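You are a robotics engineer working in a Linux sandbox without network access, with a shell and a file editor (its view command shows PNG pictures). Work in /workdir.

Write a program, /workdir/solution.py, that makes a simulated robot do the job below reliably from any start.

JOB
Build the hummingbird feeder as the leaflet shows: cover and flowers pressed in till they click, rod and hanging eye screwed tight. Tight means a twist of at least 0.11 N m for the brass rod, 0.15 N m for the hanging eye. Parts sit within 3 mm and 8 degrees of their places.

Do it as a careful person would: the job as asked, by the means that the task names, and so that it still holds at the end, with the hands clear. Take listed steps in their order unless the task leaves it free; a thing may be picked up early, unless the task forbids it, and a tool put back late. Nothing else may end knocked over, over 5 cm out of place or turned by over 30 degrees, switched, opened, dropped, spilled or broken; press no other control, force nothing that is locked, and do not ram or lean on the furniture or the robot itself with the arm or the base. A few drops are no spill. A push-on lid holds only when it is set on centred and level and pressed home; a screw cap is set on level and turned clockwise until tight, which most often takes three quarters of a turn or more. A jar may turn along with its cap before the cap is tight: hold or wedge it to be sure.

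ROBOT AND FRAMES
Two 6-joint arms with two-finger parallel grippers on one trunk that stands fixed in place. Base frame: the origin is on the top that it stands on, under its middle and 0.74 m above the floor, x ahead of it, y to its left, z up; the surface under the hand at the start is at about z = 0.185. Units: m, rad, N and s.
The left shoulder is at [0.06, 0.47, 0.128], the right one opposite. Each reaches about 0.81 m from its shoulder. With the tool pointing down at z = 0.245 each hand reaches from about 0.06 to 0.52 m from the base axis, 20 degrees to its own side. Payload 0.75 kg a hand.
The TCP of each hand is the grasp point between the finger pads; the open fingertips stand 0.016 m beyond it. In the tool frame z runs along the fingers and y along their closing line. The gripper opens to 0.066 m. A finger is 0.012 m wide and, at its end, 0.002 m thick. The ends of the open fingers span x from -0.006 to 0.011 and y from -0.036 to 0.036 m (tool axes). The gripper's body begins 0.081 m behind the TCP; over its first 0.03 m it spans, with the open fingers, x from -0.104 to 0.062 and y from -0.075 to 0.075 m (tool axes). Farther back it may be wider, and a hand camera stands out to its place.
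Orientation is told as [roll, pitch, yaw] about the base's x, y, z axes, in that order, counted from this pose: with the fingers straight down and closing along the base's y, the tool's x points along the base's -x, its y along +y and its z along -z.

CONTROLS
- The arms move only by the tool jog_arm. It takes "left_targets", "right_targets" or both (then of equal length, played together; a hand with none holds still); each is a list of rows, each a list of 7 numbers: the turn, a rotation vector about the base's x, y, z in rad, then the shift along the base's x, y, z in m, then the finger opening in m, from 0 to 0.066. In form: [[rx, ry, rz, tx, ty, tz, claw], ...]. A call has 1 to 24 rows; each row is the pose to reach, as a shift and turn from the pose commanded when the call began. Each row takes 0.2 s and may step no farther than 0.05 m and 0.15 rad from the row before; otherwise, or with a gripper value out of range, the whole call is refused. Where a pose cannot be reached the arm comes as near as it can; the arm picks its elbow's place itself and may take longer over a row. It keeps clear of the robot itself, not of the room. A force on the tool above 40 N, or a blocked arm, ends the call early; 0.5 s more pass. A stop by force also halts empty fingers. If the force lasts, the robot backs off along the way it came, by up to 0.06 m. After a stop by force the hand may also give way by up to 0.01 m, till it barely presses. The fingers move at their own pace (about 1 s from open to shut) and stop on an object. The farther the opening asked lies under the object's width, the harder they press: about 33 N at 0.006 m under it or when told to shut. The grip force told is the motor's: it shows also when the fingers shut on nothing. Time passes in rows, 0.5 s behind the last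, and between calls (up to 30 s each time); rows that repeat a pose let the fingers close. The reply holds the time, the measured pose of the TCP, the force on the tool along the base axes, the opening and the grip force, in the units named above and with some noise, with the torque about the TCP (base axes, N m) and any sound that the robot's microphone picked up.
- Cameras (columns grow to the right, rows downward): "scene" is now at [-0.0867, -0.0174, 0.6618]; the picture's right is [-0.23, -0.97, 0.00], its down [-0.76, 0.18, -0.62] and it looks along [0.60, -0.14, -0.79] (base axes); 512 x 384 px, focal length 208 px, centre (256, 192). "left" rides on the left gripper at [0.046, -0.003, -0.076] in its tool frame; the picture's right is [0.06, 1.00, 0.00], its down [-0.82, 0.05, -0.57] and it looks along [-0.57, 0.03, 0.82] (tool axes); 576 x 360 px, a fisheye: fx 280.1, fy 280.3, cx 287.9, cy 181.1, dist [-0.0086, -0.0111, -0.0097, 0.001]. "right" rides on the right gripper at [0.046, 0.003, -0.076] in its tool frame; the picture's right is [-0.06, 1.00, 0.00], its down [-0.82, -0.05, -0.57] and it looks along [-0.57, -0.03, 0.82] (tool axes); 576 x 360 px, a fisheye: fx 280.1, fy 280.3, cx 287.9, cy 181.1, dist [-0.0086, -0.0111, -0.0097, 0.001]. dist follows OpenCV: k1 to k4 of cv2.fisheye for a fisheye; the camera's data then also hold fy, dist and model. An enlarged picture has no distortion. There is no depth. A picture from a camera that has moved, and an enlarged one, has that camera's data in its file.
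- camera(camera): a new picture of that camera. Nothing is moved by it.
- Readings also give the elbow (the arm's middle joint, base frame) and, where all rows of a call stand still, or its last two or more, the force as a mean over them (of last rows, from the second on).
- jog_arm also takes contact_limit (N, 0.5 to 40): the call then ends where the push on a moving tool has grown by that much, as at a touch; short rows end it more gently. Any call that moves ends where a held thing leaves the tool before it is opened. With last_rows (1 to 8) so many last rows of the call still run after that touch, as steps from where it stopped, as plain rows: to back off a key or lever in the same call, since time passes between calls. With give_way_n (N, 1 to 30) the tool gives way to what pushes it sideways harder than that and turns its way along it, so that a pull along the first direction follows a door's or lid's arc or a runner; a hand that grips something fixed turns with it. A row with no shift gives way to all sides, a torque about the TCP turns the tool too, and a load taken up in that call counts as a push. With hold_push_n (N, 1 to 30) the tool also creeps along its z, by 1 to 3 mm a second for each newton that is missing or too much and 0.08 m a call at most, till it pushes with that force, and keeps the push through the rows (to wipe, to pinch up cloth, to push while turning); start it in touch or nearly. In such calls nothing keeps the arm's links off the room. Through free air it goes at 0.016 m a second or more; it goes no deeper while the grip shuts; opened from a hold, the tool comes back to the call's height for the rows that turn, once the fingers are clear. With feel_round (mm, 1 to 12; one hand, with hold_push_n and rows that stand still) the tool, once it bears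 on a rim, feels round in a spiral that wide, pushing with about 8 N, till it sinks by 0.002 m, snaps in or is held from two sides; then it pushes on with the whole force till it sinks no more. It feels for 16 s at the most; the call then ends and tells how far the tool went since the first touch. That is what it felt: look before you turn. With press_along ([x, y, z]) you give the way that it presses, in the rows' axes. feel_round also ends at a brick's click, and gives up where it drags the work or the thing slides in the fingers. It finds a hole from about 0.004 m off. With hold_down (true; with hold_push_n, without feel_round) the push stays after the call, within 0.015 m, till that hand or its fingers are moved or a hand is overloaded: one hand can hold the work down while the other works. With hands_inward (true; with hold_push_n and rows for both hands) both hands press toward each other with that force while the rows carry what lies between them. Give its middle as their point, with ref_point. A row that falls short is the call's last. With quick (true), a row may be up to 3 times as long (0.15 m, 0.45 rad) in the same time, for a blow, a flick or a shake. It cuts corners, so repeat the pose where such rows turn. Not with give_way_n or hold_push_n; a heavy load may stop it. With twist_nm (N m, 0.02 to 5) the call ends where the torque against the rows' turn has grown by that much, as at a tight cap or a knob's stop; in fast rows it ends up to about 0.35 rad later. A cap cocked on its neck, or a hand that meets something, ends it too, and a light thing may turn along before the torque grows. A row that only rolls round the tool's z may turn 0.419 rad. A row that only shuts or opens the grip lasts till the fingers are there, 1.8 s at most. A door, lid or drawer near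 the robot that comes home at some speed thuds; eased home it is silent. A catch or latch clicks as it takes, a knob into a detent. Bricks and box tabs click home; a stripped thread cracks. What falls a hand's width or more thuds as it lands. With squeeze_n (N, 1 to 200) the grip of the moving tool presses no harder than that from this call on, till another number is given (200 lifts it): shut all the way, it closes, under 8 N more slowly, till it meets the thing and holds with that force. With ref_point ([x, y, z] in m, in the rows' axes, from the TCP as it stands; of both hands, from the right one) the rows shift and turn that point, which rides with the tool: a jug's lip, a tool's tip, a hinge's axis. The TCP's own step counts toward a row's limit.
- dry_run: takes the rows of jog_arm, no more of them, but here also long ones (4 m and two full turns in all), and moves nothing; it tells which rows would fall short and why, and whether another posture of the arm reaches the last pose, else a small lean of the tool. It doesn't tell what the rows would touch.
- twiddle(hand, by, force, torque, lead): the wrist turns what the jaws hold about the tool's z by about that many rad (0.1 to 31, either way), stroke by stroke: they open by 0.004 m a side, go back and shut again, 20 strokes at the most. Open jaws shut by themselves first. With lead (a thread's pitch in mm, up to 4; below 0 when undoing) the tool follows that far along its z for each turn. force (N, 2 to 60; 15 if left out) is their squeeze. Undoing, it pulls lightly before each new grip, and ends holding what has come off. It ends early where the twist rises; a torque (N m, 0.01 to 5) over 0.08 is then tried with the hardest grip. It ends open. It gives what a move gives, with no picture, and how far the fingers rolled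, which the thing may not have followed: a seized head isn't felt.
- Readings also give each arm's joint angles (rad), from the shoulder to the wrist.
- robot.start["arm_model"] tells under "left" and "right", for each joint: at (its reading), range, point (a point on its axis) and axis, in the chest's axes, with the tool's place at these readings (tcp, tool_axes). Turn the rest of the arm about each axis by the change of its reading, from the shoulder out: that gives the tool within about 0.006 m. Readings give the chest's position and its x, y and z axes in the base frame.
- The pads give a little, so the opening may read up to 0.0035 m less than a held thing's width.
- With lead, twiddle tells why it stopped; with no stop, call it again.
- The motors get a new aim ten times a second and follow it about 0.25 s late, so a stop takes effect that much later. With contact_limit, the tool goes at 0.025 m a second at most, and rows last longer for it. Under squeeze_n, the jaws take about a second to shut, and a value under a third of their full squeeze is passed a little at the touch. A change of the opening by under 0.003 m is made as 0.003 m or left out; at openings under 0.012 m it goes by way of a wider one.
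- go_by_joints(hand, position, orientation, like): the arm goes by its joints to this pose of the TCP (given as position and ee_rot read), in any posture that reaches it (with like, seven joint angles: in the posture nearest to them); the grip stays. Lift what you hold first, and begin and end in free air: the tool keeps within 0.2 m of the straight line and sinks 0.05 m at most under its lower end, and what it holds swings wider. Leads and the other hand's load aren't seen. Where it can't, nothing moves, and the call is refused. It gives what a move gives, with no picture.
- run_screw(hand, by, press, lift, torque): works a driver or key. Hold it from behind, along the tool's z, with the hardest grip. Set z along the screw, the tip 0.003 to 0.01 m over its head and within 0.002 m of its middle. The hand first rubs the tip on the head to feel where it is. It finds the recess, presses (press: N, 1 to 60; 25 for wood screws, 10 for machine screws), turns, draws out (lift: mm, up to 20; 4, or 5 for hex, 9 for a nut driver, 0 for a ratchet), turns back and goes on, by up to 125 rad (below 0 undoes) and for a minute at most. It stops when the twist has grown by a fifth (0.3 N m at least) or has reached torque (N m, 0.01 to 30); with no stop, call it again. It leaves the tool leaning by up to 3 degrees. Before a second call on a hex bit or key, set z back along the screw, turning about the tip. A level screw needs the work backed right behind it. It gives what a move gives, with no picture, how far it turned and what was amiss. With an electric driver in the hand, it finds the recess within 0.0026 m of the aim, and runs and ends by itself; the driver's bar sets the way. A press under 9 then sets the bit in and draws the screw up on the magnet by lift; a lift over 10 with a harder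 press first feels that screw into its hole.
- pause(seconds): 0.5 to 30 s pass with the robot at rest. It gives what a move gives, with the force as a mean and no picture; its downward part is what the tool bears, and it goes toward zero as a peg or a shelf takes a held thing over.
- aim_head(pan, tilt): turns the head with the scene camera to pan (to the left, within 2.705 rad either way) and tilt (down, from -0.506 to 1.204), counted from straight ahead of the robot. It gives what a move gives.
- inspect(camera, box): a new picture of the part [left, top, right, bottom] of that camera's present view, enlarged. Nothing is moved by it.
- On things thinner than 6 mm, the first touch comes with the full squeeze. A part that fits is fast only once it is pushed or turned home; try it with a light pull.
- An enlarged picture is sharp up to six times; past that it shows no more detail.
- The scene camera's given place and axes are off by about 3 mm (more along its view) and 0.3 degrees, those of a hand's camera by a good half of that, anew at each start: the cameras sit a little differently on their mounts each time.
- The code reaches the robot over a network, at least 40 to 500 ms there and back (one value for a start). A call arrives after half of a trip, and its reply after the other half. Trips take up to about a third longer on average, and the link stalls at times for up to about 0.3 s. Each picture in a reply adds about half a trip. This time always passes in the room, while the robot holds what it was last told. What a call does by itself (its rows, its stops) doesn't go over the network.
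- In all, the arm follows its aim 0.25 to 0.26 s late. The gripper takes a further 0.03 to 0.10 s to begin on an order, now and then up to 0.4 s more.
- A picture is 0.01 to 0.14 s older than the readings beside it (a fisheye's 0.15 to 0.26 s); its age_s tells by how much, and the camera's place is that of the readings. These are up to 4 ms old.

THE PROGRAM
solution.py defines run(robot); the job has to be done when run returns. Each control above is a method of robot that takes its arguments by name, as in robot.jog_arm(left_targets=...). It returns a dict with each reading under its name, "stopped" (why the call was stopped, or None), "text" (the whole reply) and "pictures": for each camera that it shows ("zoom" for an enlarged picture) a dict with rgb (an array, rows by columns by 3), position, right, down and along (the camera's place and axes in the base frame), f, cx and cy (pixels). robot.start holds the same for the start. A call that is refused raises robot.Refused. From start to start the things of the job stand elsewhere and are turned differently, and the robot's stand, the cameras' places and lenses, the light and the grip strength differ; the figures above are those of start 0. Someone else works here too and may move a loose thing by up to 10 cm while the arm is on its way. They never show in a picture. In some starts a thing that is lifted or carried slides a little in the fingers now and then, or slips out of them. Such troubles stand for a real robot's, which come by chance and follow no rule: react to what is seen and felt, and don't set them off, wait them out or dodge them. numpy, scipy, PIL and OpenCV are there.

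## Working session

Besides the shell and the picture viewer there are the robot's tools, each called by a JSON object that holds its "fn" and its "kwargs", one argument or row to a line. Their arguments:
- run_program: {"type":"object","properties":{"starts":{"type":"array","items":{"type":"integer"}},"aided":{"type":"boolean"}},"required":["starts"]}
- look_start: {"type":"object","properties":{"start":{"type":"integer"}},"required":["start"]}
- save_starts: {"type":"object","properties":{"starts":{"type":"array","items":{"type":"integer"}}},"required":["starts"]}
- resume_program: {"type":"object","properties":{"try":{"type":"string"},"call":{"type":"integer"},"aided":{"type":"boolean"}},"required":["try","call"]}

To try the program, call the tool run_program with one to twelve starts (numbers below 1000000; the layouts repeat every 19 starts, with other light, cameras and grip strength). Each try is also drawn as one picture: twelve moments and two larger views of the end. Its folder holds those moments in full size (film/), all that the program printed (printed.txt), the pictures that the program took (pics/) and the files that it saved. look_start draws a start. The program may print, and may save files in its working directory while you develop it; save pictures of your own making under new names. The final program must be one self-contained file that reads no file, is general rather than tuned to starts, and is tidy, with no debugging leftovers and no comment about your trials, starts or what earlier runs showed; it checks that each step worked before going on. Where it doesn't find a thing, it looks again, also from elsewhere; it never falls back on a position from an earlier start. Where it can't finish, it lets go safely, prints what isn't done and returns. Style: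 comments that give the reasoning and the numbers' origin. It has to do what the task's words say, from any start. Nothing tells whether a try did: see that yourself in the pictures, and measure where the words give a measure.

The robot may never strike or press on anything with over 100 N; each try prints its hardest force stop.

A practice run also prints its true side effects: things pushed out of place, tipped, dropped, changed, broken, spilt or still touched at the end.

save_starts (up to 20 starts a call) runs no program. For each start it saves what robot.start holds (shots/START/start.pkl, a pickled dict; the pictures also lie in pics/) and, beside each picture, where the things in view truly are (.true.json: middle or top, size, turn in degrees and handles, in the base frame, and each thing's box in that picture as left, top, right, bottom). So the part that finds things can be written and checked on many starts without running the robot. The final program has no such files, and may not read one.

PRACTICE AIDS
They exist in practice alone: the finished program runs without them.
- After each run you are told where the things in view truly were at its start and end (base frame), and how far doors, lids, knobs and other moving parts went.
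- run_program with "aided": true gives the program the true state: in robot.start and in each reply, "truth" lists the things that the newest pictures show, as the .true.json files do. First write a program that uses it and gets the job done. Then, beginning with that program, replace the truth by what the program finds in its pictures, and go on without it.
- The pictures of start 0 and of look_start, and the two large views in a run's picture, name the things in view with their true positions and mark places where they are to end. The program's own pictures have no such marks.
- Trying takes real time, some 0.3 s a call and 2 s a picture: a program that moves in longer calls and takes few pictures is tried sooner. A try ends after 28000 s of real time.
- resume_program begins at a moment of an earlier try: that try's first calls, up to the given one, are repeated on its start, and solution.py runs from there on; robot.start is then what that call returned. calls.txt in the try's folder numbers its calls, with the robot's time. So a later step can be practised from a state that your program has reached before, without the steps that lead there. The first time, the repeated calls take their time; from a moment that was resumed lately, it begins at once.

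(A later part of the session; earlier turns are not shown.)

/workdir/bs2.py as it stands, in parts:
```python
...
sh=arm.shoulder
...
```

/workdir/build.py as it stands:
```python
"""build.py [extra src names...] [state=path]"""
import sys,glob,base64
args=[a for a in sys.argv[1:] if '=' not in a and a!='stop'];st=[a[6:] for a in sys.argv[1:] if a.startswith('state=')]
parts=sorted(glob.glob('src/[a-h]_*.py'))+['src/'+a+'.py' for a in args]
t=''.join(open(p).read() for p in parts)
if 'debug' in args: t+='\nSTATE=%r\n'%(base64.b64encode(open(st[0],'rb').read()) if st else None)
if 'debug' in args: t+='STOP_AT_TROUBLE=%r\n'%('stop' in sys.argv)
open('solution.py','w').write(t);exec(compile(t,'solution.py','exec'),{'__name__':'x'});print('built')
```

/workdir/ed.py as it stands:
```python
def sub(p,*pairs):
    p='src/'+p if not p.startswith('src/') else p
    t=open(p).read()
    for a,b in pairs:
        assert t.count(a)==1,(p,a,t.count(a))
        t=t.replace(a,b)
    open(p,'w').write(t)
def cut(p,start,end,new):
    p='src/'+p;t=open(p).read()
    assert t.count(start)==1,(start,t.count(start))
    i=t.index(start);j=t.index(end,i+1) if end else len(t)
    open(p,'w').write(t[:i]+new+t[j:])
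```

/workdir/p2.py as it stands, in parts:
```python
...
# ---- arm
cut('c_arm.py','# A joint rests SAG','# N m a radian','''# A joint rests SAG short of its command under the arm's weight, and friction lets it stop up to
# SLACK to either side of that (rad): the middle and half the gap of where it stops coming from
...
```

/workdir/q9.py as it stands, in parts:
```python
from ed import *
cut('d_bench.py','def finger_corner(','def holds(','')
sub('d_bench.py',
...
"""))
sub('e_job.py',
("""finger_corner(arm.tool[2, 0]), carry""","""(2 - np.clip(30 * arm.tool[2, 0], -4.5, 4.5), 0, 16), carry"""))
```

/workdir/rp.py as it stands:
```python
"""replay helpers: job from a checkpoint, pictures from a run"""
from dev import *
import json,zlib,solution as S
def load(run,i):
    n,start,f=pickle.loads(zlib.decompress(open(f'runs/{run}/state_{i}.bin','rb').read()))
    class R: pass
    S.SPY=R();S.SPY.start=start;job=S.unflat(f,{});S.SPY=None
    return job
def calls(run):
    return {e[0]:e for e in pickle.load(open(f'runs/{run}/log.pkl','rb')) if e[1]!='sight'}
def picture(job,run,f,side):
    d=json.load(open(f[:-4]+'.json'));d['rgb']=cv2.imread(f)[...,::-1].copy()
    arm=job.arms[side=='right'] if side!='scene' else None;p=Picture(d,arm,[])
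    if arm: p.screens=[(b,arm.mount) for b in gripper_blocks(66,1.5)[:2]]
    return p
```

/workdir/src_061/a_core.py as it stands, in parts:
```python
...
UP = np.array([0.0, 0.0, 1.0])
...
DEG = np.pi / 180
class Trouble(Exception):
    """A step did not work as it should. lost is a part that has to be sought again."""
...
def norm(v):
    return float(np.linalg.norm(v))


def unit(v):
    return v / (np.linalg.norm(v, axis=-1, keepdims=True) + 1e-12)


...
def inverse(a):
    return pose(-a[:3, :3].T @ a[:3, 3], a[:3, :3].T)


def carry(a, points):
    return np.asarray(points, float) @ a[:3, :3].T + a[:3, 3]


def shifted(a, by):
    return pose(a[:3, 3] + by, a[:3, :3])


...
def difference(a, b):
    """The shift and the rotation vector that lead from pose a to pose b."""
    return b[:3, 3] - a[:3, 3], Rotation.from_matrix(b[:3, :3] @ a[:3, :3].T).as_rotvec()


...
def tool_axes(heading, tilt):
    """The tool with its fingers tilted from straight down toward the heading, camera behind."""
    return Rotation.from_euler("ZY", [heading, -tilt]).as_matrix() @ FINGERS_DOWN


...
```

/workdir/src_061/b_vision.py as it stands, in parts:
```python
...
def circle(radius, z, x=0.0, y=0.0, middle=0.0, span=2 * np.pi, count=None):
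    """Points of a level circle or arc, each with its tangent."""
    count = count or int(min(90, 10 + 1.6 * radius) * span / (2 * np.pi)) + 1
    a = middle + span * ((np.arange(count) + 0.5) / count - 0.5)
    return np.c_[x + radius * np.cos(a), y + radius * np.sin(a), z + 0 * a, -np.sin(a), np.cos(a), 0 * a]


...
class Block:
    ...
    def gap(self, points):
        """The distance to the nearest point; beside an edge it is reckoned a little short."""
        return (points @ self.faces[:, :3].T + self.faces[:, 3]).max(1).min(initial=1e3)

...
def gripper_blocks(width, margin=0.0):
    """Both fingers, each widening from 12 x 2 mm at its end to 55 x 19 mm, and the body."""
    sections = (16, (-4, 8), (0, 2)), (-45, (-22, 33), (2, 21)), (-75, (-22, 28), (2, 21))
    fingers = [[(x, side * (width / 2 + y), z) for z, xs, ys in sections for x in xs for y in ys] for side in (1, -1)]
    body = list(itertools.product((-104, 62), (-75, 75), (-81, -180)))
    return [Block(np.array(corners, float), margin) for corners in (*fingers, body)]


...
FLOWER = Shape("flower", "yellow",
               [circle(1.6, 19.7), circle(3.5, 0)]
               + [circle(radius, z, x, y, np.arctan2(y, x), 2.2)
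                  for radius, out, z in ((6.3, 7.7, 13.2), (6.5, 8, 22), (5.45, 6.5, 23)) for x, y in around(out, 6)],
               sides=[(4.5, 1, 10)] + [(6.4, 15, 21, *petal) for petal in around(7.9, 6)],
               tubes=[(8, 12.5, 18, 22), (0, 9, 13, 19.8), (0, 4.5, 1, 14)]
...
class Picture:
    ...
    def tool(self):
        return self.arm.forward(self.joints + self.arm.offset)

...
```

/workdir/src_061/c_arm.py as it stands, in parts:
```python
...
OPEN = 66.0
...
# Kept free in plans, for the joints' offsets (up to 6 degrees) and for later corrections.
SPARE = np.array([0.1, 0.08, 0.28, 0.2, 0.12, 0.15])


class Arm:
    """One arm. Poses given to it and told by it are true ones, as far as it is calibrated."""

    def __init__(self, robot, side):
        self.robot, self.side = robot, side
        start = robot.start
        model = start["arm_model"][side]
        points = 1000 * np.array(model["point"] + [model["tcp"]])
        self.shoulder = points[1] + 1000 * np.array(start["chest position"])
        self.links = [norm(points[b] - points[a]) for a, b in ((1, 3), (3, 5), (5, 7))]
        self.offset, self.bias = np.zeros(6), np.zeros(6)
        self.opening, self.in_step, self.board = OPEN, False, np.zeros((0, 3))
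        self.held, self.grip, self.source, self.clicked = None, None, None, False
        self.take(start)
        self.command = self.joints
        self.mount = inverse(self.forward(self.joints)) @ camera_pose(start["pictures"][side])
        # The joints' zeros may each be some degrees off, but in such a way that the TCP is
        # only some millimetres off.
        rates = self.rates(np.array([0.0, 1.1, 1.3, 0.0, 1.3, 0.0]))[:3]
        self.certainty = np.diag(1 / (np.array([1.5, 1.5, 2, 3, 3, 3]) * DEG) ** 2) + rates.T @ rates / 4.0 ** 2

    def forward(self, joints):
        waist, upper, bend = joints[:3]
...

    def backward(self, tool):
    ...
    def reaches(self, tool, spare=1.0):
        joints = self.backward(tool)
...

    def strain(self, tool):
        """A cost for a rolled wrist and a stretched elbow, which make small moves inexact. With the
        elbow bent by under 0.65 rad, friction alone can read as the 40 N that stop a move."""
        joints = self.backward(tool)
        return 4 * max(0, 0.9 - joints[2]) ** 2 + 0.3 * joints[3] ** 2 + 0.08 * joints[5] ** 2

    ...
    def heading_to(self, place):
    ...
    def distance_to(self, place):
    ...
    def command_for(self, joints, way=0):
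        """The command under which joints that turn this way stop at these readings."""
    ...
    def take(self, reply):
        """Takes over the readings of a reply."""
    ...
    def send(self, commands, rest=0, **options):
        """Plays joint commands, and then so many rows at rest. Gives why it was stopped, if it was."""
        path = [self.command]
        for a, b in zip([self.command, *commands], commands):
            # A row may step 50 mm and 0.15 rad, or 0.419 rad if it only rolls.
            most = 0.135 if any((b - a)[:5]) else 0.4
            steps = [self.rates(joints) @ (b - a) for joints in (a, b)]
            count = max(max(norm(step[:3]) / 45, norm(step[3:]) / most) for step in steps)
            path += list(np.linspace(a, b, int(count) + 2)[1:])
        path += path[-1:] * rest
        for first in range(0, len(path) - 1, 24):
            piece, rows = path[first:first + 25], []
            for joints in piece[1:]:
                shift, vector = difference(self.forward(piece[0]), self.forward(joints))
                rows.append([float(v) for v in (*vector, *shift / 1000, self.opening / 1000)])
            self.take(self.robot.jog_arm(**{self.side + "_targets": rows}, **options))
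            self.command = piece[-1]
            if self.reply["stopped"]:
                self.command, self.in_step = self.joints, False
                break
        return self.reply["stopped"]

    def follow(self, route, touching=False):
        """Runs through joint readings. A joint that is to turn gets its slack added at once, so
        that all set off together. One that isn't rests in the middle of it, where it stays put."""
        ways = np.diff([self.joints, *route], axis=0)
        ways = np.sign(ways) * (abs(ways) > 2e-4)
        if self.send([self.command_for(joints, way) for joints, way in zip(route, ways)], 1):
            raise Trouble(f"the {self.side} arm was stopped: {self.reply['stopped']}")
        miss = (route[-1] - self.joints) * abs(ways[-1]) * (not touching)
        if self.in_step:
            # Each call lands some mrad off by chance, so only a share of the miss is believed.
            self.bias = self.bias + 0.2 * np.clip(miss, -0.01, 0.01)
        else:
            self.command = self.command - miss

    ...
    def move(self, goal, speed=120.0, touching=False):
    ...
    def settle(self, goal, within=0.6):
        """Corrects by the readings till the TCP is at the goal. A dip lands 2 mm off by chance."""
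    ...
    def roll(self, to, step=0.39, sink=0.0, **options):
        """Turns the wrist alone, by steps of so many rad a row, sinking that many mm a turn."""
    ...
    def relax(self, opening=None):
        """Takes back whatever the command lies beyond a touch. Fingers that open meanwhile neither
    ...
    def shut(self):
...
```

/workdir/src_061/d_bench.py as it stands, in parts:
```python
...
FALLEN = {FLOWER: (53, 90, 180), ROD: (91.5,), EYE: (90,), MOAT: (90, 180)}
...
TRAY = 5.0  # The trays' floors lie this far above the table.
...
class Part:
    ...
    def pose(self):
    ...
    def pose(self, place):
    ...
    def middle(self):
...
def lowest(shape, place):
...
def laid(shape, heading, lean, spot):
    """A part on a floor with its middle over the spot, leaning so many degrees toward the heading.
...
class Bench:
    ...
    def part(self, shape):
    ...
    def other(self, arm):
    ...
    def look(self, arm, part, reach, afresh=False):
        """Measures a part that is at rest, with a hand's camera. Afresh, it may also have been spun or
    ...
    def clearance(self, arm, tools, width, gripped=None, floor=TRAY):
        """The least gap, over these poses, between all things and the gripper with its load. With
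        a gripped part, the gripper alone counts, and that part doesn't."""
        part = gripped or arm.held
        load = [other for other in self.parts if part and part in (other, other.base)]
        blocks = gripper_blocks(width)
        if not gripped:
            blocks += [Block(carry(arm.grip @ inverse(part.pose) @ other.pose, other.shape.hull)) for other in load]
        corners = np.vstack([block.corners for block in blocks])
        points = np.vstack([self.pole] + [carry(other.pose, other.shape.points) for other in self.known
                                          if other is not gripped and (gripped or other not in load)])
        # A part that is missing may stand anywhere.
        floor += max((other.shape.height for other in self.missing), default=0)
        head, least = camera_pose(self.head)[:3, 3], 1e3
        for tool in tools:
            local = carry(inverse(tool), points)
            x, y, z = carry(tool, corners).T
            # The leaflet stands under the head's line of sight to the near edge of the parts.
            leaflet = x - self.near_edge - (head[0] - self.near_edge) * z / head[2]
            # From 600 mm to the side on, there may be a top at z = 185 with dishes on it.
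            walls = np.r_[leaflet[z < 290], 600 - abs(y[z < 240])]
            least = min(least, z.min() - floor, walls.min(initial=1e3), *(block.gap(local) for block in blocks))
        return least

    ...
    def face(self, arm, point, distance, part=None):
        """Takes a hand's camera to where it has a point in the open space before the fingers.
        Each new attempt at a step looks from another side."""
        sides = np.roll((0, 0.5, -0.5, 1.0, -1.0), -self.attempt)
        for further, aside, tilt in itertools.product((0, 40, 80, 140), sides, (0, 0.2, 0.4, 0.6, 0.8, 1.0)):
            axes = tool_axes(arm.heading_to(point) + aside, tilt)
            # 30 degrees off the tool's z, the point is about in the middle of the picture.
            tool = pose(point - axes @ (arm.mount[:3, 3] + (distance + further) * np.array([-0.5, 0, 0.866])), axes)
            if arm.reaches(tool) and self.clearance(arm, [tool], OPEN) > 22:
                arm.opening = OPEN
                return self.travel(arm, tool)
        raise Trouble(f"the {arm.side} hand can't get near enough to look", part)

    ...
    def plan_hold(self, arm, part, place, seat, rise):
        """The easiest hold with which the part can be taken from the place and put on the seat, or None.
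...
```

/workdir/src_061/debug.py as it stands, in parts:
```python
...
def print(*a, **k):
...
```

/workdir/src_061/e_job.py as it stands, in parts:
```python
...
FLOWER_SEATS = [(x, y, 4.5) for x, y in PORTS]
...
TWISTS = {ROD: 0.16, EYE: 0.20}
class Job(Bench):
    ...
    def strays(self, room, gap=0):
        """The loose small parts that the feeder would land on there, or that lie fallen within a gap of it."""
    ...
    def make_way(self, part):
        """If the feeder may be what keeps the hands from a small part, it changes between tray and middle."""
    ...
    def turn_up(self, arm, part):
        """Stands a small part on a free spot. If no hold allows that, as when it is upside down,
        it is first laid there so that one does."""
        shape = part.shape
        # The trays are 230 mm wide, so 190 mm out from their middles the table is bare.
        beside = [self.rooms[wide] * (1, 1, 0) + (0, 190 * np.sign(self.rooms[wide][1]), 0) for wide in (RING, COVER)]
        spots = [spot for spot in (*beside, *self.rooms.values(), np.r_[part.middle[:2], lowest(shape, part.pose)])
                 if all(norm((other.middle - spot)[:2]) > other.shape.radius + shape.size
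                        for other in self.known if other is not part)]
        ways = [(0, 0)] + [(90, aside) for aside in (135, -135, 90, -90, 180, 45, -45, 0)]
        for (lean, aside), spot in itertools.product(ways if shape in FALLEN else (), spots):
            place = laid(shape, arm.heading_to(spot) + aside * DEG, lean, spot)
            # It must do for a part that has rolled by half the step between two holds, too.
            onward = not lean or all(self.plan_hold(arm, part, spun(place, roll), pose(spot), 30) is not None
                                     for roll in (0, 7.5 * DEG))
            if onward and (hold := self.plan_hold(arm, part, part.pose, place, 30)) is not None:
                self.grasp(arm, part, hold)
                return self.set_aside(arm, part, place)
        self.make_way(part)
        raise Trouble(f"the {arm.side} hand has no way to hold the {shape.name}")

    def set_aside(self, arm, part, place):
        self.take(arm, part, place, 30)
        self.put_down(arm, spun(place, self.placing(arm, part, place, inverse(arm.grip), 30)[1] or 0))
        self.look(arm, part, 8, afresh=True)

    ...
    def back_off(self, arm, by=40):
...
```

```bash
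cd /workdir && python3 - <<'E'
from ed import *
sub('c_arm.py',
("""        self.offset, self.bias = np.zeros(6), np.zeros(6)
""","""        # The arm stands on a plate of 112 mm radius. Within this outline, dry_run has the robot hold the hand back.
        self.foot = np.vstack([circle(np.interp(z, (100, 160), (122, 65)), z, *self.shoulder[:2], count=60)[:, :3]
                               for z in range(10, 161, 15)])
        self.offset, self.bias = np.zeros(6), np.zeros(6)
"""),
("""            if self.reply["stopped"]:
                self.command, self.in_step = self.joints, False
                break
        return self.reply["stopped"]
""","""            # After rows that fell short, as after a stop, the next ones count from where the hand got to.
            if why := self.reply["stopped"] or "out of reach" in self.reply["text"] and "a pose is out of reach":
                self.command, self.in_step = self.joints, False
                return why
        return ""
"""),
("""        if self.send([self.command_for(joints, way) for joints, way in zip(route, ways)], 1):
            raise Trouble(f"the {self.side} arm was stopped: {self.reply['stopped']}")
""","""        if why := self.send([self.command_for(joints, way) for joints, way in zip(route, ways)], 1):
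            raise Trouble(f"the {self.side} arm was stopped: {why}")
"""))
sub('d_bench.py',
("""        points = np.vstack([self.pole] + [carry(other.pose, other.shape.points) for other in self.known
                                          if other is not gripped and (gripped or other not in load)])
""","""        points = np.vstack([self.pole, arm.foot] + [carry(other.pose, other.shape.points) for other in self.known
                                                    if other is not gripped and (gripped or other not in load)])
"""))
sub('e_job.py',("""twist_nm=TWISTS[part.shape]) or \"\"""","""twist_nm=TWISTS[part.shape])"""))
E
python3 build.py debug full && cat > h9.py <<'E'
"""which flowers near the left base can be viewed and held?"""
from rp import *
import time,sys
job=load('064_start213','found');arm=job.arms[0]
class R: pass
r=R();r.start=pickle.load(open('shots/213/start.pkl','rb'))
arm.foot=Arm(r,'left').foot
flower=[p for p in job.parts if p.shape is FLOWER and not p.base][0]
port=job.cover.pose@pose(FLOWER_SEATS[2])
class Done(Exception): pass
def grasp(arm,part,hold): raise Done(hold)
job.grasp=grasp;job.make_way=lambda p:None
def travel(arm,tool,*a): raise Done(tool)
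job.travel=travel
for xy in ((128,332),(160,345),(100,325),(200,400),(150,320),(185,345),(40,330)):
    spot=np.array([*xy,5.]);out=[];t=time.time()
    try: job.face(arm,spot+UP*11,140);v='?'
    except Done as e: v='view d%.0f'%norm(carry(e.args[0],arm.mount[:3,3])-spot)
    except Trouble: v='NO VIEW'
    for lean,h in [(0,0),(180,0)]+[(53,a) for a in range(0,360,45)]:
        flower.pose=laid(FLOWER,h*DEG,lean,spot)
        hold=job.plan_hold(arm,flower,flower.pose,port,28) if lean<70 else None
        if hold is not None: out.append('D');continue
        try: job.turn_up(arm,flower)
        except Done: out.append('t')
        except Trouble: out.append('-')
    print(xy,'r%.0f'%arm.distance_to(spot),v,''.join(out),'%.0fs'%(time.time()-t),flush=True)
E
timeout 570 python3 h9.py
```

```text
built
(128, 332) r154 view d290 D-DttttDDD 49s
(160, 345) r160 view d290 D-DDtttDDD 43s
(100, 325) r151 NO VIEW D-DttttDDD 49s
(200, 400) r157 view d290 D-DDttttDD 49s
(150, 320) r175 view d290 D-DDttDDDD 44s
(185, 345) r177 view d290 DtDDtDtDDD 28s
(40, 330) r142 NO VIEW D---t--DD- 91s
```

```bash
cd /workdir && python3 - <<'E'
from ed import *
sub('d_bench.py',
("""        Each new attempt at a step looks from another side.\"\"\"
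        sides = np.roll((0, 0.5, -0.5, 1.0, -1.0), -self.attempt)
        for further, aside, tilt in itertools.product((0, 40, 80, 140), sides, (0, 0.2, 0.4, 0.6, 0.8, 1.0)):
""","""        Each new attempt at a step looks from another side. Beside the arm's own foot, the hand tilts inward.\"\"\"
        sides, tilts = np.roll((0, 0.5, -0.5, 1.0, -1.0), -self.attempt), (0, 0.2, 0.4, 0.6, 0.8, 1.0, -0.2, -0.4)
        for further, aside, tilt in itertools.product((0, 40, 80, 140), sides, tilts):
"""))
E
python3 build.py debug full && sed -i 's/for lean,h in .*/for lean,h in []:/' h9.py && python3 h9.py; python3 mk213.py; python3 build.py debug full t13 state=tmp/state213.bin
```

```text
built
(128, 332) r154 view d231  0s
(160, 345) r160 view d231  0s
(100, 325) r151 view d231  0s
(200, 400) r157 view d231  0s
(150, 320) r175 view d191  0s
(185, 345) r177 view d151  0s
(40, 330) r142 view d291  0s
built
[218.8 -12.2  32.5]
[166.5  52.4  32.5]
built
```

{"fn": "resume_program", "kwargs": {
  "try": "061_start213",
  "call": 190,
  "aided": true
}}

```text
start 213: the program ran to its end; ended at 743 s after 167 calls; force stops 0; side effects: none; picture: runs/067_start213/film.png
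truly, at the start (base frame, m): nectar basin middle [0.172, 0.009, 0.033], turned -4.0 degrees; perch ring middle [0.018, -0.215, 0.02], turned 91.0 degrees; ant moat cup middle [0.182, -0.151, 0.018], turned 91.0 degrees; feeder cover middle [0.027, 0.245, 0.02], turned 91.0 degrees; flower port middle [0.188, 0.188, 0.019], turned 91.0 degrees; flower port middle [0.187, 0.248, 0.019], turned 91.0 degrees; flower port middle [0.214, 0.341, 0.017], turned 87.0 degrees; brass rod middle [0.187, -0.223, 0.057], turned 91.0 degrees; hanging eye middle [0.188, -0.283, 0.029], turned 91.0 degrees; perch tray middle [0.068, -0.213, 0.007], turned 91.0 degrees; flower tray middle [0.067, 0.245, 0.009], turned 91.0 degrees
truly, at the end (base frame, m): nectar basin middle [0.174, 0.005, 0.033], turned -4.0 degrees; perch ring middle [0.174, 0.004, 0.021], turned 65.0 degrees; ant moat cup middle [0.182, -0.151, 0.018], turned 91.0 degrees; feeder cover middle [0.174, 0.005, 0.043], turned 69.0 degrees; flower port middle [0.218, -0.012, 0.044], turned 69.0 degrees; flower port middle [0.166, 0.052, 0.044], turned 69.0 degrees; flower port middle [0.128, 0.332, 0.015], turned 94.0 degrees; brass rod middle [0.187, -0.223, 0.057], turned 91.0 degrees; hanging eye middle [0.188, -0.283, 0.029], turned 91.0 degrees; flower tray middle [0.067, 0.246, 0.009], turned 91.0 degrees; perch tray middle [0.068, -0.213, 0.007], turned 91.0 degrees
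Trying to press in a flower: the left arm was stopped: a pose is out of reach.
Trying to press in a flower: the left arm was stopped: a pose is out of reach.
Trying to press in a flower: the left arm was stopped: a pose is out of reach.
Trying to press in a flower: the left arm was stopped: a pose is out of reach.
Trying to press in a flower: the left arm was stopped: a pose is out of reach.
Trying to press in a flower: the left arm was stopped: a pose is out of reach.
Trying to press in a flower: the left arm was stopped: a pose is out of reach.
Trying to press in a flower: the left arm was stopped: a pose is out of reach.
Not done: press in a flower; set the rod on; screw the rod tight; put on the moat cup; set the eye on; screw the eye tight.
```

```bash
cd /workdir && sed -n '/found at/,$p' runs/067_start213/out.txt | cut -c1-230 | head -40; python3 - <<'E'
from rp import *
import re
np.set_printoptions(precision=2,suppress=True)
C=calls('067_start213')
job=load('067_start213','found');arm=job.arms[0]
for n in sorted(C):
    e=C[n]
    if 'out of reach' in e[3]['text']:
        print('--')
        for m in (n-1,n):
          if m in C and 'left_position' in C[m][3]:
            arm.take(C[m][3]);rows=C[m][2].get('left_targets',[])
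            print(m,len(rows),np.array(rows[-1][3:6])*1000 if rows else '',arm.tool[:3,3],'z',arm.tool[:3,2],'x',arm.tool[:3,0],'J',arm.joints,'gap %.0f'%min(b.gap(carry(inverse(arm.tool),arm.foot)) for b in gripper_blocks(arm.width)))
E
```

```text
== found at call 236
## 6 press in a flower call 236 t 446.6
 [239] sight_of flower by left m0.83 s1.00 at [117.7 328.2  10.6] moved [ 0.2 -5.  -0.3] [0.8 0.2 0.3]
 [242] sight_of flower by left m0.83 s1.00 at [117.1 328.6   8.4] moved [-0.6  0.3 -2.2] [ 0.7  0.2 -0.1]
   [243] jog_arm  ["left hand out of reach, approached as far as the arm can: row 2 (row 2: the arm would meet the robot's body; short by 0.006 m and 0.017 rad)"]
Trying to press in a flower: the left arm was stopped: a pose is out of reach.
!! recover None call 243
## 6 press in a flower call 250 t 481.4
 [253] sight_of cover by left m0.62 s0.95 at [172.1   3.2  26.9] moved [ 0.1 -1.8 -3. ] [-0.1  0.   3.3]
 [253] sight_of cover by left m0.61 s0.95 at [172.2   3.1  26.7] moved [ 0.2 -2.  -3.3] [-0.1 -0.   2.9]
 [256] sight_of flower by left m0.82 s1.00 at [117.8 328.3  10.7] moved [ 0.8 -0.3  2.2] [-0.7 -0.1  0.1]
   [257] jog_arm  ["left hand out of reach, approached as far as the arm can: row 18 (row 18: the arm would meet the robot's body; short by 0.007 m and 0.0 rad)"]
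Trying to press in a flower: the left arm was stopped: a pose is out of reach.
!! recover None call 257
## 6 press in a flower call 264 t 517.0
 [267] sight_of cover by left m0.63 s0.96 at [171.5   1.   26.7] moved [-0.5 -2.3 -0.2] [-0.2  0.3 -0.3]
 [267] sight_of cover by left m0.64 s0.96 at [171.5   0.9  26.6] moved [-0.5 -2.3 -0.3] [-0.2  0.3 -0.4]
 [270] sight_of flower by left m0.85 s1.01 at [117.5 328.   10.7] moved [-0.4 -0.3 -0. ] [-0.1  0.  -0.1]
   [271] jog_arm  ["left hand out of reach, approached as far as the arm can: row 18 (row 18: the arm would meet the robot's body; short by 0.004 m and 0.0 rad)"]
Trying to press in a flower: the left arm was stopped: a pose is out of reach.
!! recover None call 271
## 6 press in a flower call 278 t 552.4
 [281] sight_of cover by left m0.64 s0.97 at [171.9   4.4  26.8] moved [0.4 3.5 0.1] [0.  0.  0.2]
 [281] sight_of cover by left m0.63 s0.96 at [171.9   4.4  26.7] moved [0.4 3.5 0.1] [0.  0.  0.3]
 [284] sight_of flower by left m0.85 s1.00 at [117.7 328.2  11.1] moved [0.3 0.2 0.4] [ 0.3 -0.   0.1]
 [287] sight_of flower by left m0.85 s1.00 at [117.1 328.7   8.2] moved [-0.7  0.5 -2.9] [ 0.4  0.1 -0.1]
   [288] jog_arm  ["left hand out of reach, approached as far as the arm can: row 1 (row 1: the arm would meet the robot's body; short by 0.005 m and 0.017 rad)"]
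Trying to press in a flower: the left arm was stopped: a pose is out of reach.
!! recover None call 288
## 6 press in a flower call 295 t 591.5
 [298] sight_of cover by left m0.61 s0.96 at [170.1   0.4  26.9] moved [-1.8 -4.   0.1] [-0.2  0.4 -0.1]
 [298] sight_of cover by left m0.62 s0.96 at [170.2   0.5  26.9] moved [-1.7 -4.   0.2] [-0.2  0.4 -0.2]
 [301] sight_of flower by left m0.85 s0.99 at [117.8 328.2   9.9] moved [ 0.7 -0.5  1.8] [-0.6 -0.2  0.1]
 [304] sight_of flower by left m0.87 s1.00 at [117.1 328.6   8.2] moved [-0.7  0.4 -1.7] [ 0.8  0.2 -0.1]
   [305] jog_arm  ["left hand out of reach, approached as far as the arm can: row 1 (row 1: the arm would meet the robot's body; short by 0.007 m and 0.017 rad)"]
Trying to press in a flower: the left arm was stopped: a pose is out of reach.
!! recover None call 305
## 6 press in a flower call 312 t 633.0
 [315] sight_of cover by left m0.59 s0.97 at [172.    1.9  26.9] moved [ 1.9  1.4 -0. ] [-0.2  0.3  0.1]
 [315] sight_of cover by left m0.60 s0.97 at [172.    1.9  26.9] moved [ 1.9  1.4 -0. ] [-0.2  0.3  0. ]
--
243 3 [ -3.56   1.61 -11.23] [139.43 331.6   59.66] z [-0.5  -0.   -0.87] x [-0.77 -0.46  0.44] J [-0.66  1.57  2.3  -0.32  1.26 -0.97] gap 9
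--
257 19 [ 12.36  -7.74 -87.75] [137.52 332.83  69.05] z [-0.5  -0.   -0.86] x [-0.77 -0.46  0.45] J [-0.66  1.59  2.29 -0.32  1.3  -0.98] gap -4
--
271 19 [ 13.26 -11.3  -90.29] [138.83 332.62  65.62] z [-0.5   0.   -0.86] x [-0.77 -0.45  0.45] J [-0.66  1.58  2.29 -0.32  1.29 -0.97] gap -3
--
288 3 [ -1.7    0.71 -10.62] [137.93 332.59  59.78] z [-0.5  -0.   -0.86] x [-0.77 -0.46  0.45] J [-0.66  1.57  2.31 -0.32  1.26 -0.97] gap 7
--
305 3 [ -1.58   0.89 -11.5 ] [137.93 332.69  60.28] z [-0.5  -0.   -0.87] x [-0.77 -0.46  0.45] J [-0.66  1.57  2.31 -0.32  1.26 -0.97] gap 7
--
319 19 [ 13.85 -11.5  -85.67] [137.41 333.35  71.87] z [-0.5  -0.   -0.87] x [-0.77 -0.46  0.45] J [-0.66  1.61  2.29 -0.32  1.31 -0.98] gap -4
--
333 19 [ 13.27 -10.73 -87.97] [137.83 332.63  69.25] z [-0.5  -0.   -0.86] x [-0.77 -0.46  0.45] J [-0.66  1.59  2.29 -0.32  1.3  -0.98] gap -3
--
350 3 [ -3.69   2.04 -11.06] [139.43 331.38  57.14] z [-0.5  -0.   -0.87] x [-0.77 -0.46  0.44] J [-0.66  1.56  2.31 -0.32  1.25 -0.97] gap 9
```

```bash
cd /workdir && cat > bs4.py <<'E'
exec(open('bs2.py').read().split("def base")[0])
S=[(tool,'every row' in t) for tool,j,t in D if ('every row' in t or ("robot's body" in t and 'no clear posture' in t)) and arm.reaches(tool,0.5)]
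free=np.array([f for _,f in S])
C=calls('067_start213');X=[]
for n in sorted(C):
    if 'out of reach' in C[n][3]['text']:
        arm.take(C[n][3]);X.append(arm.forward(arm.joints))
print('offsets',np.degrees(arm.offset),difference(arm.forward(arm.joints),arm.tool))
res=[]
for w in (45,66):
 B=gripper_blocks(w)
 for R0 in (112,125):
  for R1 in (70,85,100,115):
   for z1 in (80,100,120):
    for R2,z2 in ((45,140),(60,160),(80,160),(60,200)):
      zs=np.arange(10,z2+1,10)
      P=np.vstack([circle(np.interp(z,(15,z1,z2),(R0,R1,R2)),z,*sh[:2],count=60)[:,:3] for z in zs])
      G=lambda T:np.array([min(b.gap(carry(inverse(tool),P)) for b in B) for tool in T])
      g=G([t for t,_ in S]);gx=G(X);m=max(g[~free].max(),gx.max())
      res.append((int((g[free]<=m).sum()),w,R0,R1,z1,R2,z2,round(g[~free].max(),1),round(gx.max(),1),round(g[free].min(),1)))
for r in sorted(res)[:16]: print(*r)
E
python3 bs4.py
```

```text
offsets [ 0.14 -0.36 -0.48 -0.36  0.99  0.08] (array([-0.67, -0.89,  2.04]), array([0.  , 0.02, 0.  ]))
33 66 125 115 80 45 140 3.2 2.8 -17.8
35 66 112 115 80 45 140 3.2 4.8 -17.8
42 66 125 115 100 45 140 1.0 1.2 -23.0
45 66 125 85 100 45 140 14.0 12.6 -16.0
46 66 125 100 80 45 140 13.8 11.3 -15.5
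46 66 125 100 100 45 140 5.4 7.9 -22.8
47 66 112 100 80 45 140 13.8 14.8 -15.5
49 66 125 115 80 60 160 1.3 2.8 -29.4
50 66 125 70 100 45 140 21.1 17.7 -15.5
50 66 125 85 80 45 140 19.9 16.6 -15.5
51 66 112 85 80 45 140 19.9 20.9 -15.5
52 66 112 70 100 45 140 22.8 21.4 -15.5
52 66 112 115 80 60 160 1.6 4.8 -29.4
52 66 125 70 120 45 140 16.1 13.9 -16.3
53 66 125 85 120 45 140 9.9 11.1 -26.0
54 45 125 115 80 45 140 11.3 11.0 -17.8
```

```bash
cd /workdir && python3 - <<'E'
from ed import *
sub('c_arm.py',
("""        # The arm stands on a plate of 112 mm radius. Within this outline, dry_run has the robot hold the hand back.
        self.foot = np.vstack([circle(np.interp(z, (100, 160), (122, 65)), z, *self.shoulder[:2], count=60)[:, :3]
                               for z in range(10, 161, 15)])
""",""),
("""    def strain(self, tool):
""","""    def foot_room(self, tool):
        \"\"\"The gap to the arm's own foot. The robot reckons with open fingers there, whatever they hold.\"\"\"
        return min(block.gap(carry(inverse(tool), FOOT + self.shoulder * (1, 1, 0))) for block in OPEN_HAND)

    def strain(self, tool):
"""),
("""SPARE = np.array([0.1, 0.08, 0.28, 0.2, 0.12, 0.15])
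""","""SPARE = np.array([0.1, 0.08, 0.28, 0.2, 0.12, 0.15])
# The robot holds a hand back from the arm's own foot. This outline is 6 mm wider than dry_run finds it,
# as commands lie that far off the readings.
FOOT = np.vstack([circle(np.interp(z, (10, 100, 145), (131, 121, 50)), z, count=60)[:, :3] for z in range(10, 146, 15)])
OPEN_HAND = gripper_blocks(OPEN)
"""))
sub('d_bench.py',
("""        points = np.vstack([self.pole, arm.foot] + [carry(other.pose, other.shape.points) for other in self.known
                                                    if other is not gripped and (gripped or other not in load)])
""","""        points = np.vstack([self.pole] + [carry(other.pose, other.shape.points) for other in self.known
                                          if other is not gripped and (gripped or other not in load)])
"""),
("""            least = min(least, z.min() - floor, walls.min(initial=1e3), *(block.gap(local) for block in blocks))
""","""            least = min(least, z.min() - floor, walls.min(initial=1e3), arm.foot_room(tool),
                        *(block.gap(local) for block in blocks))
"""))
E
python3 build.py debug full && sed -i 's/for lean,h in \[\]:/for lean,h in [(0,0),(180,0)]+[(53,a) for a in range(0,360,45)]:/; /arm.foot=/d' h9.py && timeout 570 python3 h9.py
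```

```text
built
(128, 332) r154 view d231 D---tt--DD 92s
(160, 345) r160 view d231 D-D-Dtt-DD 65s
(100, 325) r151 view d231 D---tt--DD 93s
(200, 400) r157 view d231 D-D--tt--D 96s
(150, 320) r175 view d151 DtDDDDDDDD 25s
(185, 345) r177 view d191 DtDDDDDDDD 21s
(40, 330) r142 view d231 D---t---D- 110s
```

```bash
cd /workdir && cat > bs5.py <<'E'
exec(open('bs4.py').read().split("res=[]")[0])
from scipy.optimize import differential_evolution
T=[t for t,_ in S]+X;fr=np.r_[free,[False]*len(X)]
def surf(lo,hi,n=7):
    g=np.stack(np.meshgrid(*[np.linspace(a,b,n) for a,b in zip(lo,hi)]),-1).reshape(-1,3);return g[((g==lo)|(g==hi)).any(1)]
def fing(w):
    P=[]
    for z in np.linspace(16,-75,10):
        f=np.clip((16-z)/61,0,1)
        for x in np.linspace(-4-18*f,8+25*f,3):
            for y in (w/2+2+19*f,): P+=[(x,y,z),(x,-y,z)]
    return np.array(P)
H=np.vstack([fing(66),surf(np.array([-104,-75,-111.]),np.array([62,75,-81.]))])
W=np.array([carry(t,H)-sh*(1,1,0) for t in T])
def report(name,d):
    m=d[~fr].max();print(name,'blocked max %.1f'%m,'free min %.1f'%d[fr].min(),'free lost',(d[fr]<=m).sum(),'overlap best',min(((d[fr]<=c).sum()+(d[~fr]>c).sum(),round(c,1)) for c in d))
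def box(p):
    q=np.stack([W[...,0]-p[0],abs(W[...,1])-p[1],W[...,2]-p[2]],-1);return (np.linalg.norm(q.clip(0),axis=-1)+q.max(-1).clip(None,0)).min(1)
def cyl(p):
    q=np.stack([np.hypot(W[...,0],W[...,1])-p[0],W[...,2]-p[1]],-1);return (np.linalg.norm(q.clip(0),axis=-1)+q.max(-1).clip(None,0)).min(1)
def cone(p):
    r=np.hypot(W[...,0],W[...,1]);z=W[...,2];n=unit(np.array([p[1]-10,p[0]-p[2]]))
    return np.maximum(np.maximum((r-p[0])*n[0]+(z-10)*n[1],z-p[1]),r-p[0]).min(1)
for name,f,b in (('box',box,[(60,130),(60,130),(40,130)]),('cyl',cyl,[(60,140),(40,140)]),('cone',cone,[(90,160),(60,160),(40,130)])):
    loss=lambda p:min(np.logaddexp(0,np.where(fr,c-d,d-c)/2).sum() for d in [f(p)] for c in (0,5,10,15,20,25,30))
    r=differential_evolution(loss,b,maxiter=25,popsize=10,seed=0,polish=False);print(r.x.round(),round(r.fun));report(name,f(r.x))
E
timeout 550 python3 bs5.py
```

```text
offsets [ 0.14 -0.36 -0.48 -0.36  0.99  0.08] (array([-0.67, -0.89,  2.04]), array([0.  , 0.02, 0.  ]))
[65. 70. 67.] 70
box blocked max 42.3 free min 10.2 free lost 38 overlap best (np.int64(19), np.float64(29.7))
[112.  81.] 92
cyl blocked max 20.4 free min -10.5 free lost 58 overlap best (np.int64(24), np.float64(7.0))
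[110.  70.  93.] 88
cone blocked max 31.7 free min 3.2 free lost 39 overlap best (np.int64(20), np.float64(24.2))
```

```bash
cd /workdir && python3 - <<'E'
from ed import *
sub('e_job.py',
("""        self.make_way(part)
        raise Trouble(f"the {arm.side} hand has no way to hold the {shape.name}")
""","""        # Beside the feeder, the attempts take turns in moving that and in moving the part.
        if self.attempt % 2 and part in self.strays(self.cover.place, 100) or not self.pluck(arm, part, spots):
            self.make_way(part)
            raise Trouble(f"the {arm.side} hand has no way to hold the {shape.name}")

    def pluck(self, arm, part, spots):
        \"\"\"Pinches a small part across its middle, however it lies, and leaves it on another spot.
        Tells whether there was room for that.\"\"\"
        points, floor = carry(part.pose, part.shape.points) - part.middle, lowest(part.shape, part.pose)
        ways = [way for spot in spots if norm(way := spot + UP - (*part.middle[:2], floor)) > 50]
        options = []
        for heading, tilt, way in itertools.product(np.arange(0, 360, 15) * DEG, (0, 0.25, 0.5, 0.75), ways):
            axes = tool_axes(heading, tilt)
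            across = points @ axes[:, 1]
            tool = pose(part.middle + axes @ (0, (across.min() + across.max()) / 2, -12), axes)
            tools, opening = [tool, shifted(tool, UP * 20), shifted(tool, way)], np.ptp(across) + 14
            if (opening < OPEN and all(map(arm.reaches, tools))
                    and self.clearance(arm, tools, opening, part, min(TRAY, floor, tools[2][2, 3] - 20)) > 1.5):
                options.append((sum(map(arm.strain, tools)) + tilt + opening / 20, tool, way, opening))
        if part.shape not in FALLEN or not options:
            return False
        _, tool, way, arm.opening = min(options, key=lambda option: option[0])
        self.travel(arm, shifted(tool, UP * 30))
        # The hand's place is some mm off from one posture to another.
        tool = shifted(tool, -part.middle + carry(self.look(arm, part, 8).pose, part.shape.middle))
        arm.move(tool, 40, touching=True)
        arm.settle(tool)
        arm.shut()
        self.travel(arm, shifted(tool, way + UP * 25), 120)
        arm.move(shifted(tool, way), 30, touching=True)
        arm.relax(arm.width + 16)
        self.back_off(arm)
        part.pose = shifted(part.pose, way)
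        return True
"""))
E
grep -n "def pluck" -A32 src/e_job.py | sed -n 18,26p
```

```text
192-        self.travel(arm, shifted(tool, UP * 30))
193-        # The hand's place is some mm off from one posture to another.
194-        tool = shifted(tool, -part.middle + carry(self.look(arm, part, 8).pose, part.shape.middle))
195-        arm.move(tool, 40, touching=True)
196-        arm.settle(tool)
197-        arm.shut()
198-        self.travel(arm, shifted(tool, way + UP * 25), 120)
199-        arm.move(shifted(tool, way), 30, touching=True)
200-        arm.relax(arm.width + 16)
```

```bash
cd /workdir && python3 - <<'E'
from ed import *
cut('e_job.py','    def pluck(self','    def set_aside(self','''    def pluck(self, arm, part, spots):
        """Pinches a small part across its middle, however it lies, and leaves it on another spot.
        Tells whether there was room for that."""
        middle, floor, options = part.middle, lowest(part.shape, part.pose), []
        ways = [way for spot in spots if norm(way := spot + UP - (*middle[:2], floor)) > 50]
        for heading, tilt, way in itertools.product(np.arange(0, 360, 15) * DEG, (0, 0.25, 0.5, 0.75), ways):
            axes = tool_axes(heading, tilt)
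            across = (carry(part.pose, part.shape.points) - middle) @ axes[:, 1]
            tool = pose(middle + axes @ (0, (across.min() + across.max()) / 2, -12), axes)
            tools, opening = [tool, shifted(tool, UP * 20), shifted(tool, way)], np.ptp(across) + 14
            if (opening < OPEN and all(map(arm.reaches, tools))
                    and self.clearance(arm, tools, opening, part, min(floor, 0)) > 1.5):
                options.append((sum(map(arm.strain, tools)) + tilt + opening / 20, tool, way, opening))
        if part.shape not in FALLEN or not options:
            return False
        _, tool, way, opening = min(options, key=lambda option: option[0])
        self.travel(arm, shifted(tool, UP * 30))
        self.look(arm, part, 8)
        tool, arm.opening = shifted(tool, part.middle - middle), opening
        arm.move(shifted(tool, UP * 24), 30)
        arm.move(tool, 40, touching=True)
        arm.settle(tool)
        arm.shut()
        self.travel(arm, shifted(tool, way + UP * 25), 120)
        arm.move(shifted(tool, way), 30, touching=True)
        arm.relax(opening)
        self.back_off(arm)
        part.pose = shifted(part.pose, way)
        return True

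''')
E
python3 build.py debug full && python3 - <<'E'
s=open('h9.py').read()
s=s.replace("except Done: out.append('t')","except Done as e: out.append('p' if abs(e.args[0][:3,3]).max()>60 else 't')").replace("for xy in ((128,332),(160,345),(100,325),(200,400),(150,320),(185,345),(40,330))","for xy in ((128,332),(200,400),(40,330),(125,345))")
open('h9.py','w').write(s)
E
timeout 570 python3 h9.py
```

```text
built
(128, 332) r154 view d231 D---tt--DD 103s
(200, 400) r157 view d231 DpDppttppD 101s
(40, 330) r142 view d231 D---t---D- 112s
(125, 345) r141 view d231 D----t--DD 89s
```

```bash
cd /workdir && cat > h10.py <<'E'
from rp import *
np.set_printoptions(precision=2,suppress=True,linewidth=200)
job=load('064_start213','found');arm=job.arms[0]
part=[p for p in job.parts if p.shape is FLOWER and not p.base][0]
part.pose=laid(FLOWER,0.2,53,np.array([128,332,5.]));middle=part.middle
print(middle,np.degrees(arm.heading_to(middle)))
for tilt in (0,.25,.5,.75):
  for h in range(0,360,15):
    axes=tool_axes(h*DEG,tilt);across=(carry(part.pose,part.shape.points)-middle)@axes[:,1]
    tool=pose(middle+axes@(0,(across.min()+across.max())/2,-12),axes)
    g=[arm.foot_room(t) for t in (tool,shifted(tool,UP*20))]
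    if min(g)>-4: print(tilt,h,'w%.0f'%np.ptp(across),np.array(g),arm.reaches(tool),arm.backward(tool),arm.reaches(shifted(tool,(-101,-87,0))),arm.backward(shifted(tool,(-101,-87,0))))
E
python3 h10.py
```

```text
[128.   332.    15.11] -63.751129119260256
0.25 90 w28 [-2.35  8.61] False [-1.21  1.6   2.39  0.1   1.02 -2.85] False [-1.68  1.37  2.13 -0.03  1.06  3.05]
0.25 105 w28 [ 0.82 17.08] False [-1.15  1.59  2.38  0.05  1.03 -3.01] False [-1.63  1.38  2.14 -0.09  1.04  2.87]
0.25 120 w28 [ 2.02 20.82] False [-1.08  1.59  2.38 -0.01  1.03  3.11] True [-1.59  1.39  2.16 -0.15  1.02  2.69]
0.25 135 w28 [-0.47 12.57] False [-1.01  1.59  2.39 -0.07  1.02  2.96] True [-1.54  1.42  2.2  -0.21  0.99  2.51]
0.5 60 w28 [-2.05  0.09] True [-1.48  1.45  2.33  0.31  1.13 -2.72] False [-1.82  1.19  1.98  0.14  1.27 -2.94]
0.5 75 w28 [1.7  4.01] True [-1.38  1.41  2.28  0.23  1.17 -2.83] False [-1.74  1.19  1.96  0.05  1.29 -3.07]
0.5 90 w28 [ 6.03 10.51] False [-1.28  1.39  2.25  0.15  1.19 -2.94] False [-1.66  1.19  1.97 -0.05  1.29  3.07]
0.5 105 w28 [13.52 15.27] False [-1.18  1.38  2.24  0.07  1.21 -3.05] False [-1.58  1.2   1.99 -0.14  1.27  2.94]
0.5 120 w28 [17.66 18.21] False [-1.08  1.38  2.23 -0.01  1.21  3.12] True [-1.51  1.23  2.03 -0.23  1.24  2.81]
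0.5 135 w28 [ 9.12 13.11] False [-0.97  1.39  2.25 -0.09  1.2   3.01] True [-1.43  1.27  2.08 -0.32  1.18  2.68]
0.5 150 w29 [3.23 4.7 ] False [-0.87  1.41  2.27 -0.18  1.18  2.9 ] True [-1.37  1.31  2.15 -0.41  1.12  2.55]
0.5 165 w29 [-1.97 -1.17] True [-0.77  1.44  2.31 -0.26  1.15  2.79] True [-1.31  1.37  2.23 -0.5   1.04  2.42]
0.75 60 w28 [0.64 1.19] True [-1.57  1.25  2.22  0.36  1.29 -2.85] False [-1.85  1.02  1.83  0.16  1.49 -2.98]
0.75 75 w28 [2.82 4.53] False [-1.45  1.21  2.17  0.26  1.34 -2.92] False [-1.75  1.01  1.81  0.05  1.51 -3.09]
0.75 90 w28 [ 7.62 10.44] False [-1.32  1.19  2.13  0.17  1.37 -2.99] False [-1.65  1.01  1.82 -0.06  1.51  3.09]
0.75 105 w28 [13.39 18.11] False [-1.2   1.18  2.11  0.08  1.39 -3.07] False [-1.55  1.02  1.84 -0.16  1.49  2.98]
0.75 120 w28 [16.28 20.09] False [-1.07  1.17  2.1  -0.02  1.39  3.13] False [-1.45  1.05  1.9  -0.27  1.44  2.87]
0.75 135 w28 [10.32 13.44] False [-0.94  1.18  2.12 -0.11  1.38  3.05] True [-1.35  1.1   1.97 -0.38  1.38  2.78]
0.75 150 w29 [3.64 5.12] False [-0.82  1.21  2.15 -0.2   1.36  2.97] True [-1.26  1.15  2.06 -0.5   1.3   2.7 ]
0.75 165 w29 [-1.73  0.57] False [-0.69  1.24  2.2  -0.3   1.32  2.89] True [-1.18  1.21  2.16 -0.62  1.21  2.63]
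```

```bash
cd /workdir && python3 - <<'E'
from ed import *
sub('e_job.py',("np.arange(0, 360, 15) * DEG, (0, 0.25, 0.5, 0.75), ways)","np.arange(0, 360, 15) * DEG, np.arange(-3, 4) / 4, ways)"),("+ tilt + opening / 20","+ abs(tilt) + opening / 20"))
E
python3 build.py debug full && timeout 570 python3 h9.py;  python3 mk213.py; python3 build.py debug full t13 state=tmp/state213.bin
```

```text
built
(128, 332) r154 view d231 DpppttppDD 88s
(200, 400) r157 view d231 DpDppttppD 89s
(40, 330) r142 view d231 DppptpppDp 103s
(125, 345) r141 view d231 DpppptppDD 97s
built
[218.8 -12.2  32.5]
[166.5  52.4  32.5]
built
```

{"fn": "resume_program", "kwargs": {
  "try": "061_start213",
  "call": 190,
  "aided": true
}}

```text
start 213: the program ran to its end; ended at 1323 s after 457 calls; force stops 0; side effects: none; picture: runs/068_start213/film.png
truly, at the start (base frame, m): nectar basin middle [0.172, 0.009, 0.033], turned -4.0 degrees; perch ring middle [0.018, -0.215, 0.02], turned 91.0 degrees; ant moat cup middle [0.182, -0.151, 0.018], turned 91.0 degrees; feeder cover middle [0.027, 0.245, 0.02], turned 91.0 degrees; flower port middle [0.188, 0.188, 0.019], turned 91.0 degrees; flower port middle [0.187, 0.248, 0.019], turned 91.0 degrees; flower port middle [0.214, 0.341, 0.017], turned 87.0 degrees; brass rod middle [0.187, -0.223, 0.057], turned 91.0 degrees; hanging eye middle [0.188, -0.283, 0.029], turned 91.0 degrees; perch tray middle [0.068, -0.213, 0.007], turned 91.0 degrees; flower tray middle [0.067, 0.245, 0.009], turned 91.0 degrees
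truly, at the end (base frame, m): nectar basin middle [0.029, -0.207, 0.038], turned 52.0 degrees; perch ring middle [0.029, -0.206, 0.026], turned 121.0 degrees; ant moat cup middle [0.029, -0.207, 0.146], turned 115.0 degrees; feeder cover middle [0.029, -0.207, 0.048], turned 125.0 degrees; flower port middle [0.069, -0.179, 0.049], turned 125.0 degrees; flower port middle [-0.014, -0.186, 0.049], turned 124.0 degrees; flower port middle [0.033, -0.254, 0.049], turned 73.0 degrees; brass rod middle [0.029, -0.207, 0.115], turned 125.0 degrees; hanging eye middle [0.029, -0.207, 0.183], turned 83.0 degrees; flower tray middle [0.067, 0.246, 0.009], turned 91.0 degrees; perch tray middle [0.069, -0.212, 0.007], turned 91.0 degrees
The feeder is built.
```

```bash
cd /workdir && sed -n '/found at/,/## 7/p' runs/068_start213/out.txt | cut -c1-200; grep -c "out of reach" runs/068_start213/out.txt; python3 - <<'E'
from rp import *
C=calls('068_start213');print('max force',max(np.linalg.norm(C[n][3]['left_contact_force']) for n in C if 237<=n<=275 and 'left_contact_force' in C[n][3]))
import glob
fs=[f for f in sorted(glob.glob('runs/068_start213/fit_*flower*.jpg'))][-8:]
cv2.imwrite('tmp/a.png',np.hstack([cv2.resize(cv2.imread(f),(225,225)) for f in fs]))
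E
```

```text
== found at call 236
## 6 press in a flower call 236 t 447.3
 [239] sight_of flower by left m0.82 s1.00 at [117.6 328.3  10.5] moved [-1.  -4.   1.9] [1.  0.3 0.6]
 [242] sight_of flower by left m0.82 s1.00 at [116.9 326.5   9.2] moved [-0.7 -1.8 -1.3] [0.  0.1 0.2]
   246 aim l tilt15 [128.9 326.9  27.2] [-3.8 13.9] F [0. 0. 0.] Tz -0.02 roll 0.117 w 42.0 | 174 5 0 y-4.0 t0
 [255] sight_of flower by left m0.83 s1.00 at [ 17.4 238.7   8.7] moved [-0.1 -2.5  1.3] [-1.8  0.7  0.9]
 [258] sight_of flower by left m0.85 s1.00 at [ 17.3 239.6   8.3] moved [-0.1  0.9 -0.4] [-0.2 -0.  -0.4]
   262 aim l tilt38 [ 39.  244.3  29.5] [-34.   -9.1] F [-0. -2. -3.] Tz 0.0 roll -0.772 w 43.0 | 174 5 0 y-4.0 t0
   264 aim l tilt38 [ 38.8 244.6  27.6] [-34.5  -9. ] F [-3.  2. -2.] Tz 0.0 roll -0.768 w 43.0 | 174 5 0 y-4.0 t0
 [267] sight_of flower by left m0.86 s0.79 at [ 17.8 240.1  36.2] moved [-0.1 -0.4  0.6] [1.  0.7 0.9]
   267 grasp l tilt38 [ 39.4 245.3  54.9] [-34.5  -8.7] F [ -1.   1. -12.] Tz 0.22 roll -0.883 w 26.4
 [270] sight_of flower by left m0.84 s0.79 at [132.1 -26.1  62.4] moved [-0.2  0.   0.1] [-0.1  0.4 -0.2]
 [270] sight_of cover by left m0.95 s0.27 at [170.7   2.1  26.8] moved [-1.1 -2.9 -3.1] [-0.2  0.4  3. ]
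 [272] sight_of flower by left m0.81 s0.79 at [133.5 -31.7  59.8] moved [-0.4  0.2  0.4] [-0.1  0.6 -0.3]
 [272] sight_of cover by left m0.95 s0.26 at [170.4   1.9  26.7] moved [-0.2 -0.2 -0.1] [-0.3  0.4 -0.1]
   272 aim l tilt16 [132.8 -29.9  88.3] [  8.1 -13.5] F [-1. 18. -2.] Tz -0.03 roll -0.582 w 26.4 | 174 5 0 y-4.0 t0
   273 bring l tilt14 [132.7 -27.   64.5] [  7.9 -10.8] F [-1. 10.  3.] Tz 0.01 roll -0.585 w 26.4 | 174 5 0 y-4.0 t0
 [275] sight_of flower by left m0.88 s0.79 at [133.3 -30.6  33.5] moved [-0.4  0.1  0.3] [-0.4  0.7 -0.3]
   275 insert l tilt13 [132.8 -30.2  62.2] [  7.9 -10.6] F [-1. 20.  0.] Tz 0.01 roll -0.582 w 26.4 | 173 3 0 y-3.0 t0
   283 aim l tilt14 [134.9 -35.1  84.9] [  7.5 -11.1] F [ 0. -8.  1.] Tz 0.02 roll -0.564 w 0.0 | 173 3 0 y-3.0 t0
   [289] jog_arm  ['heard: snap']
   289 press l tilt12 [134.6 -33.4  73.5] [ 7.3 -9.7] F [-1. -1. 25.] Tz 0.1 roll -0.563 w 0.0 | 173 2 -0 y-3.0 t0
== 6 at call 291
## 7 set the rod on call 291 t 559.0
0
max force 20.036217207846395
```

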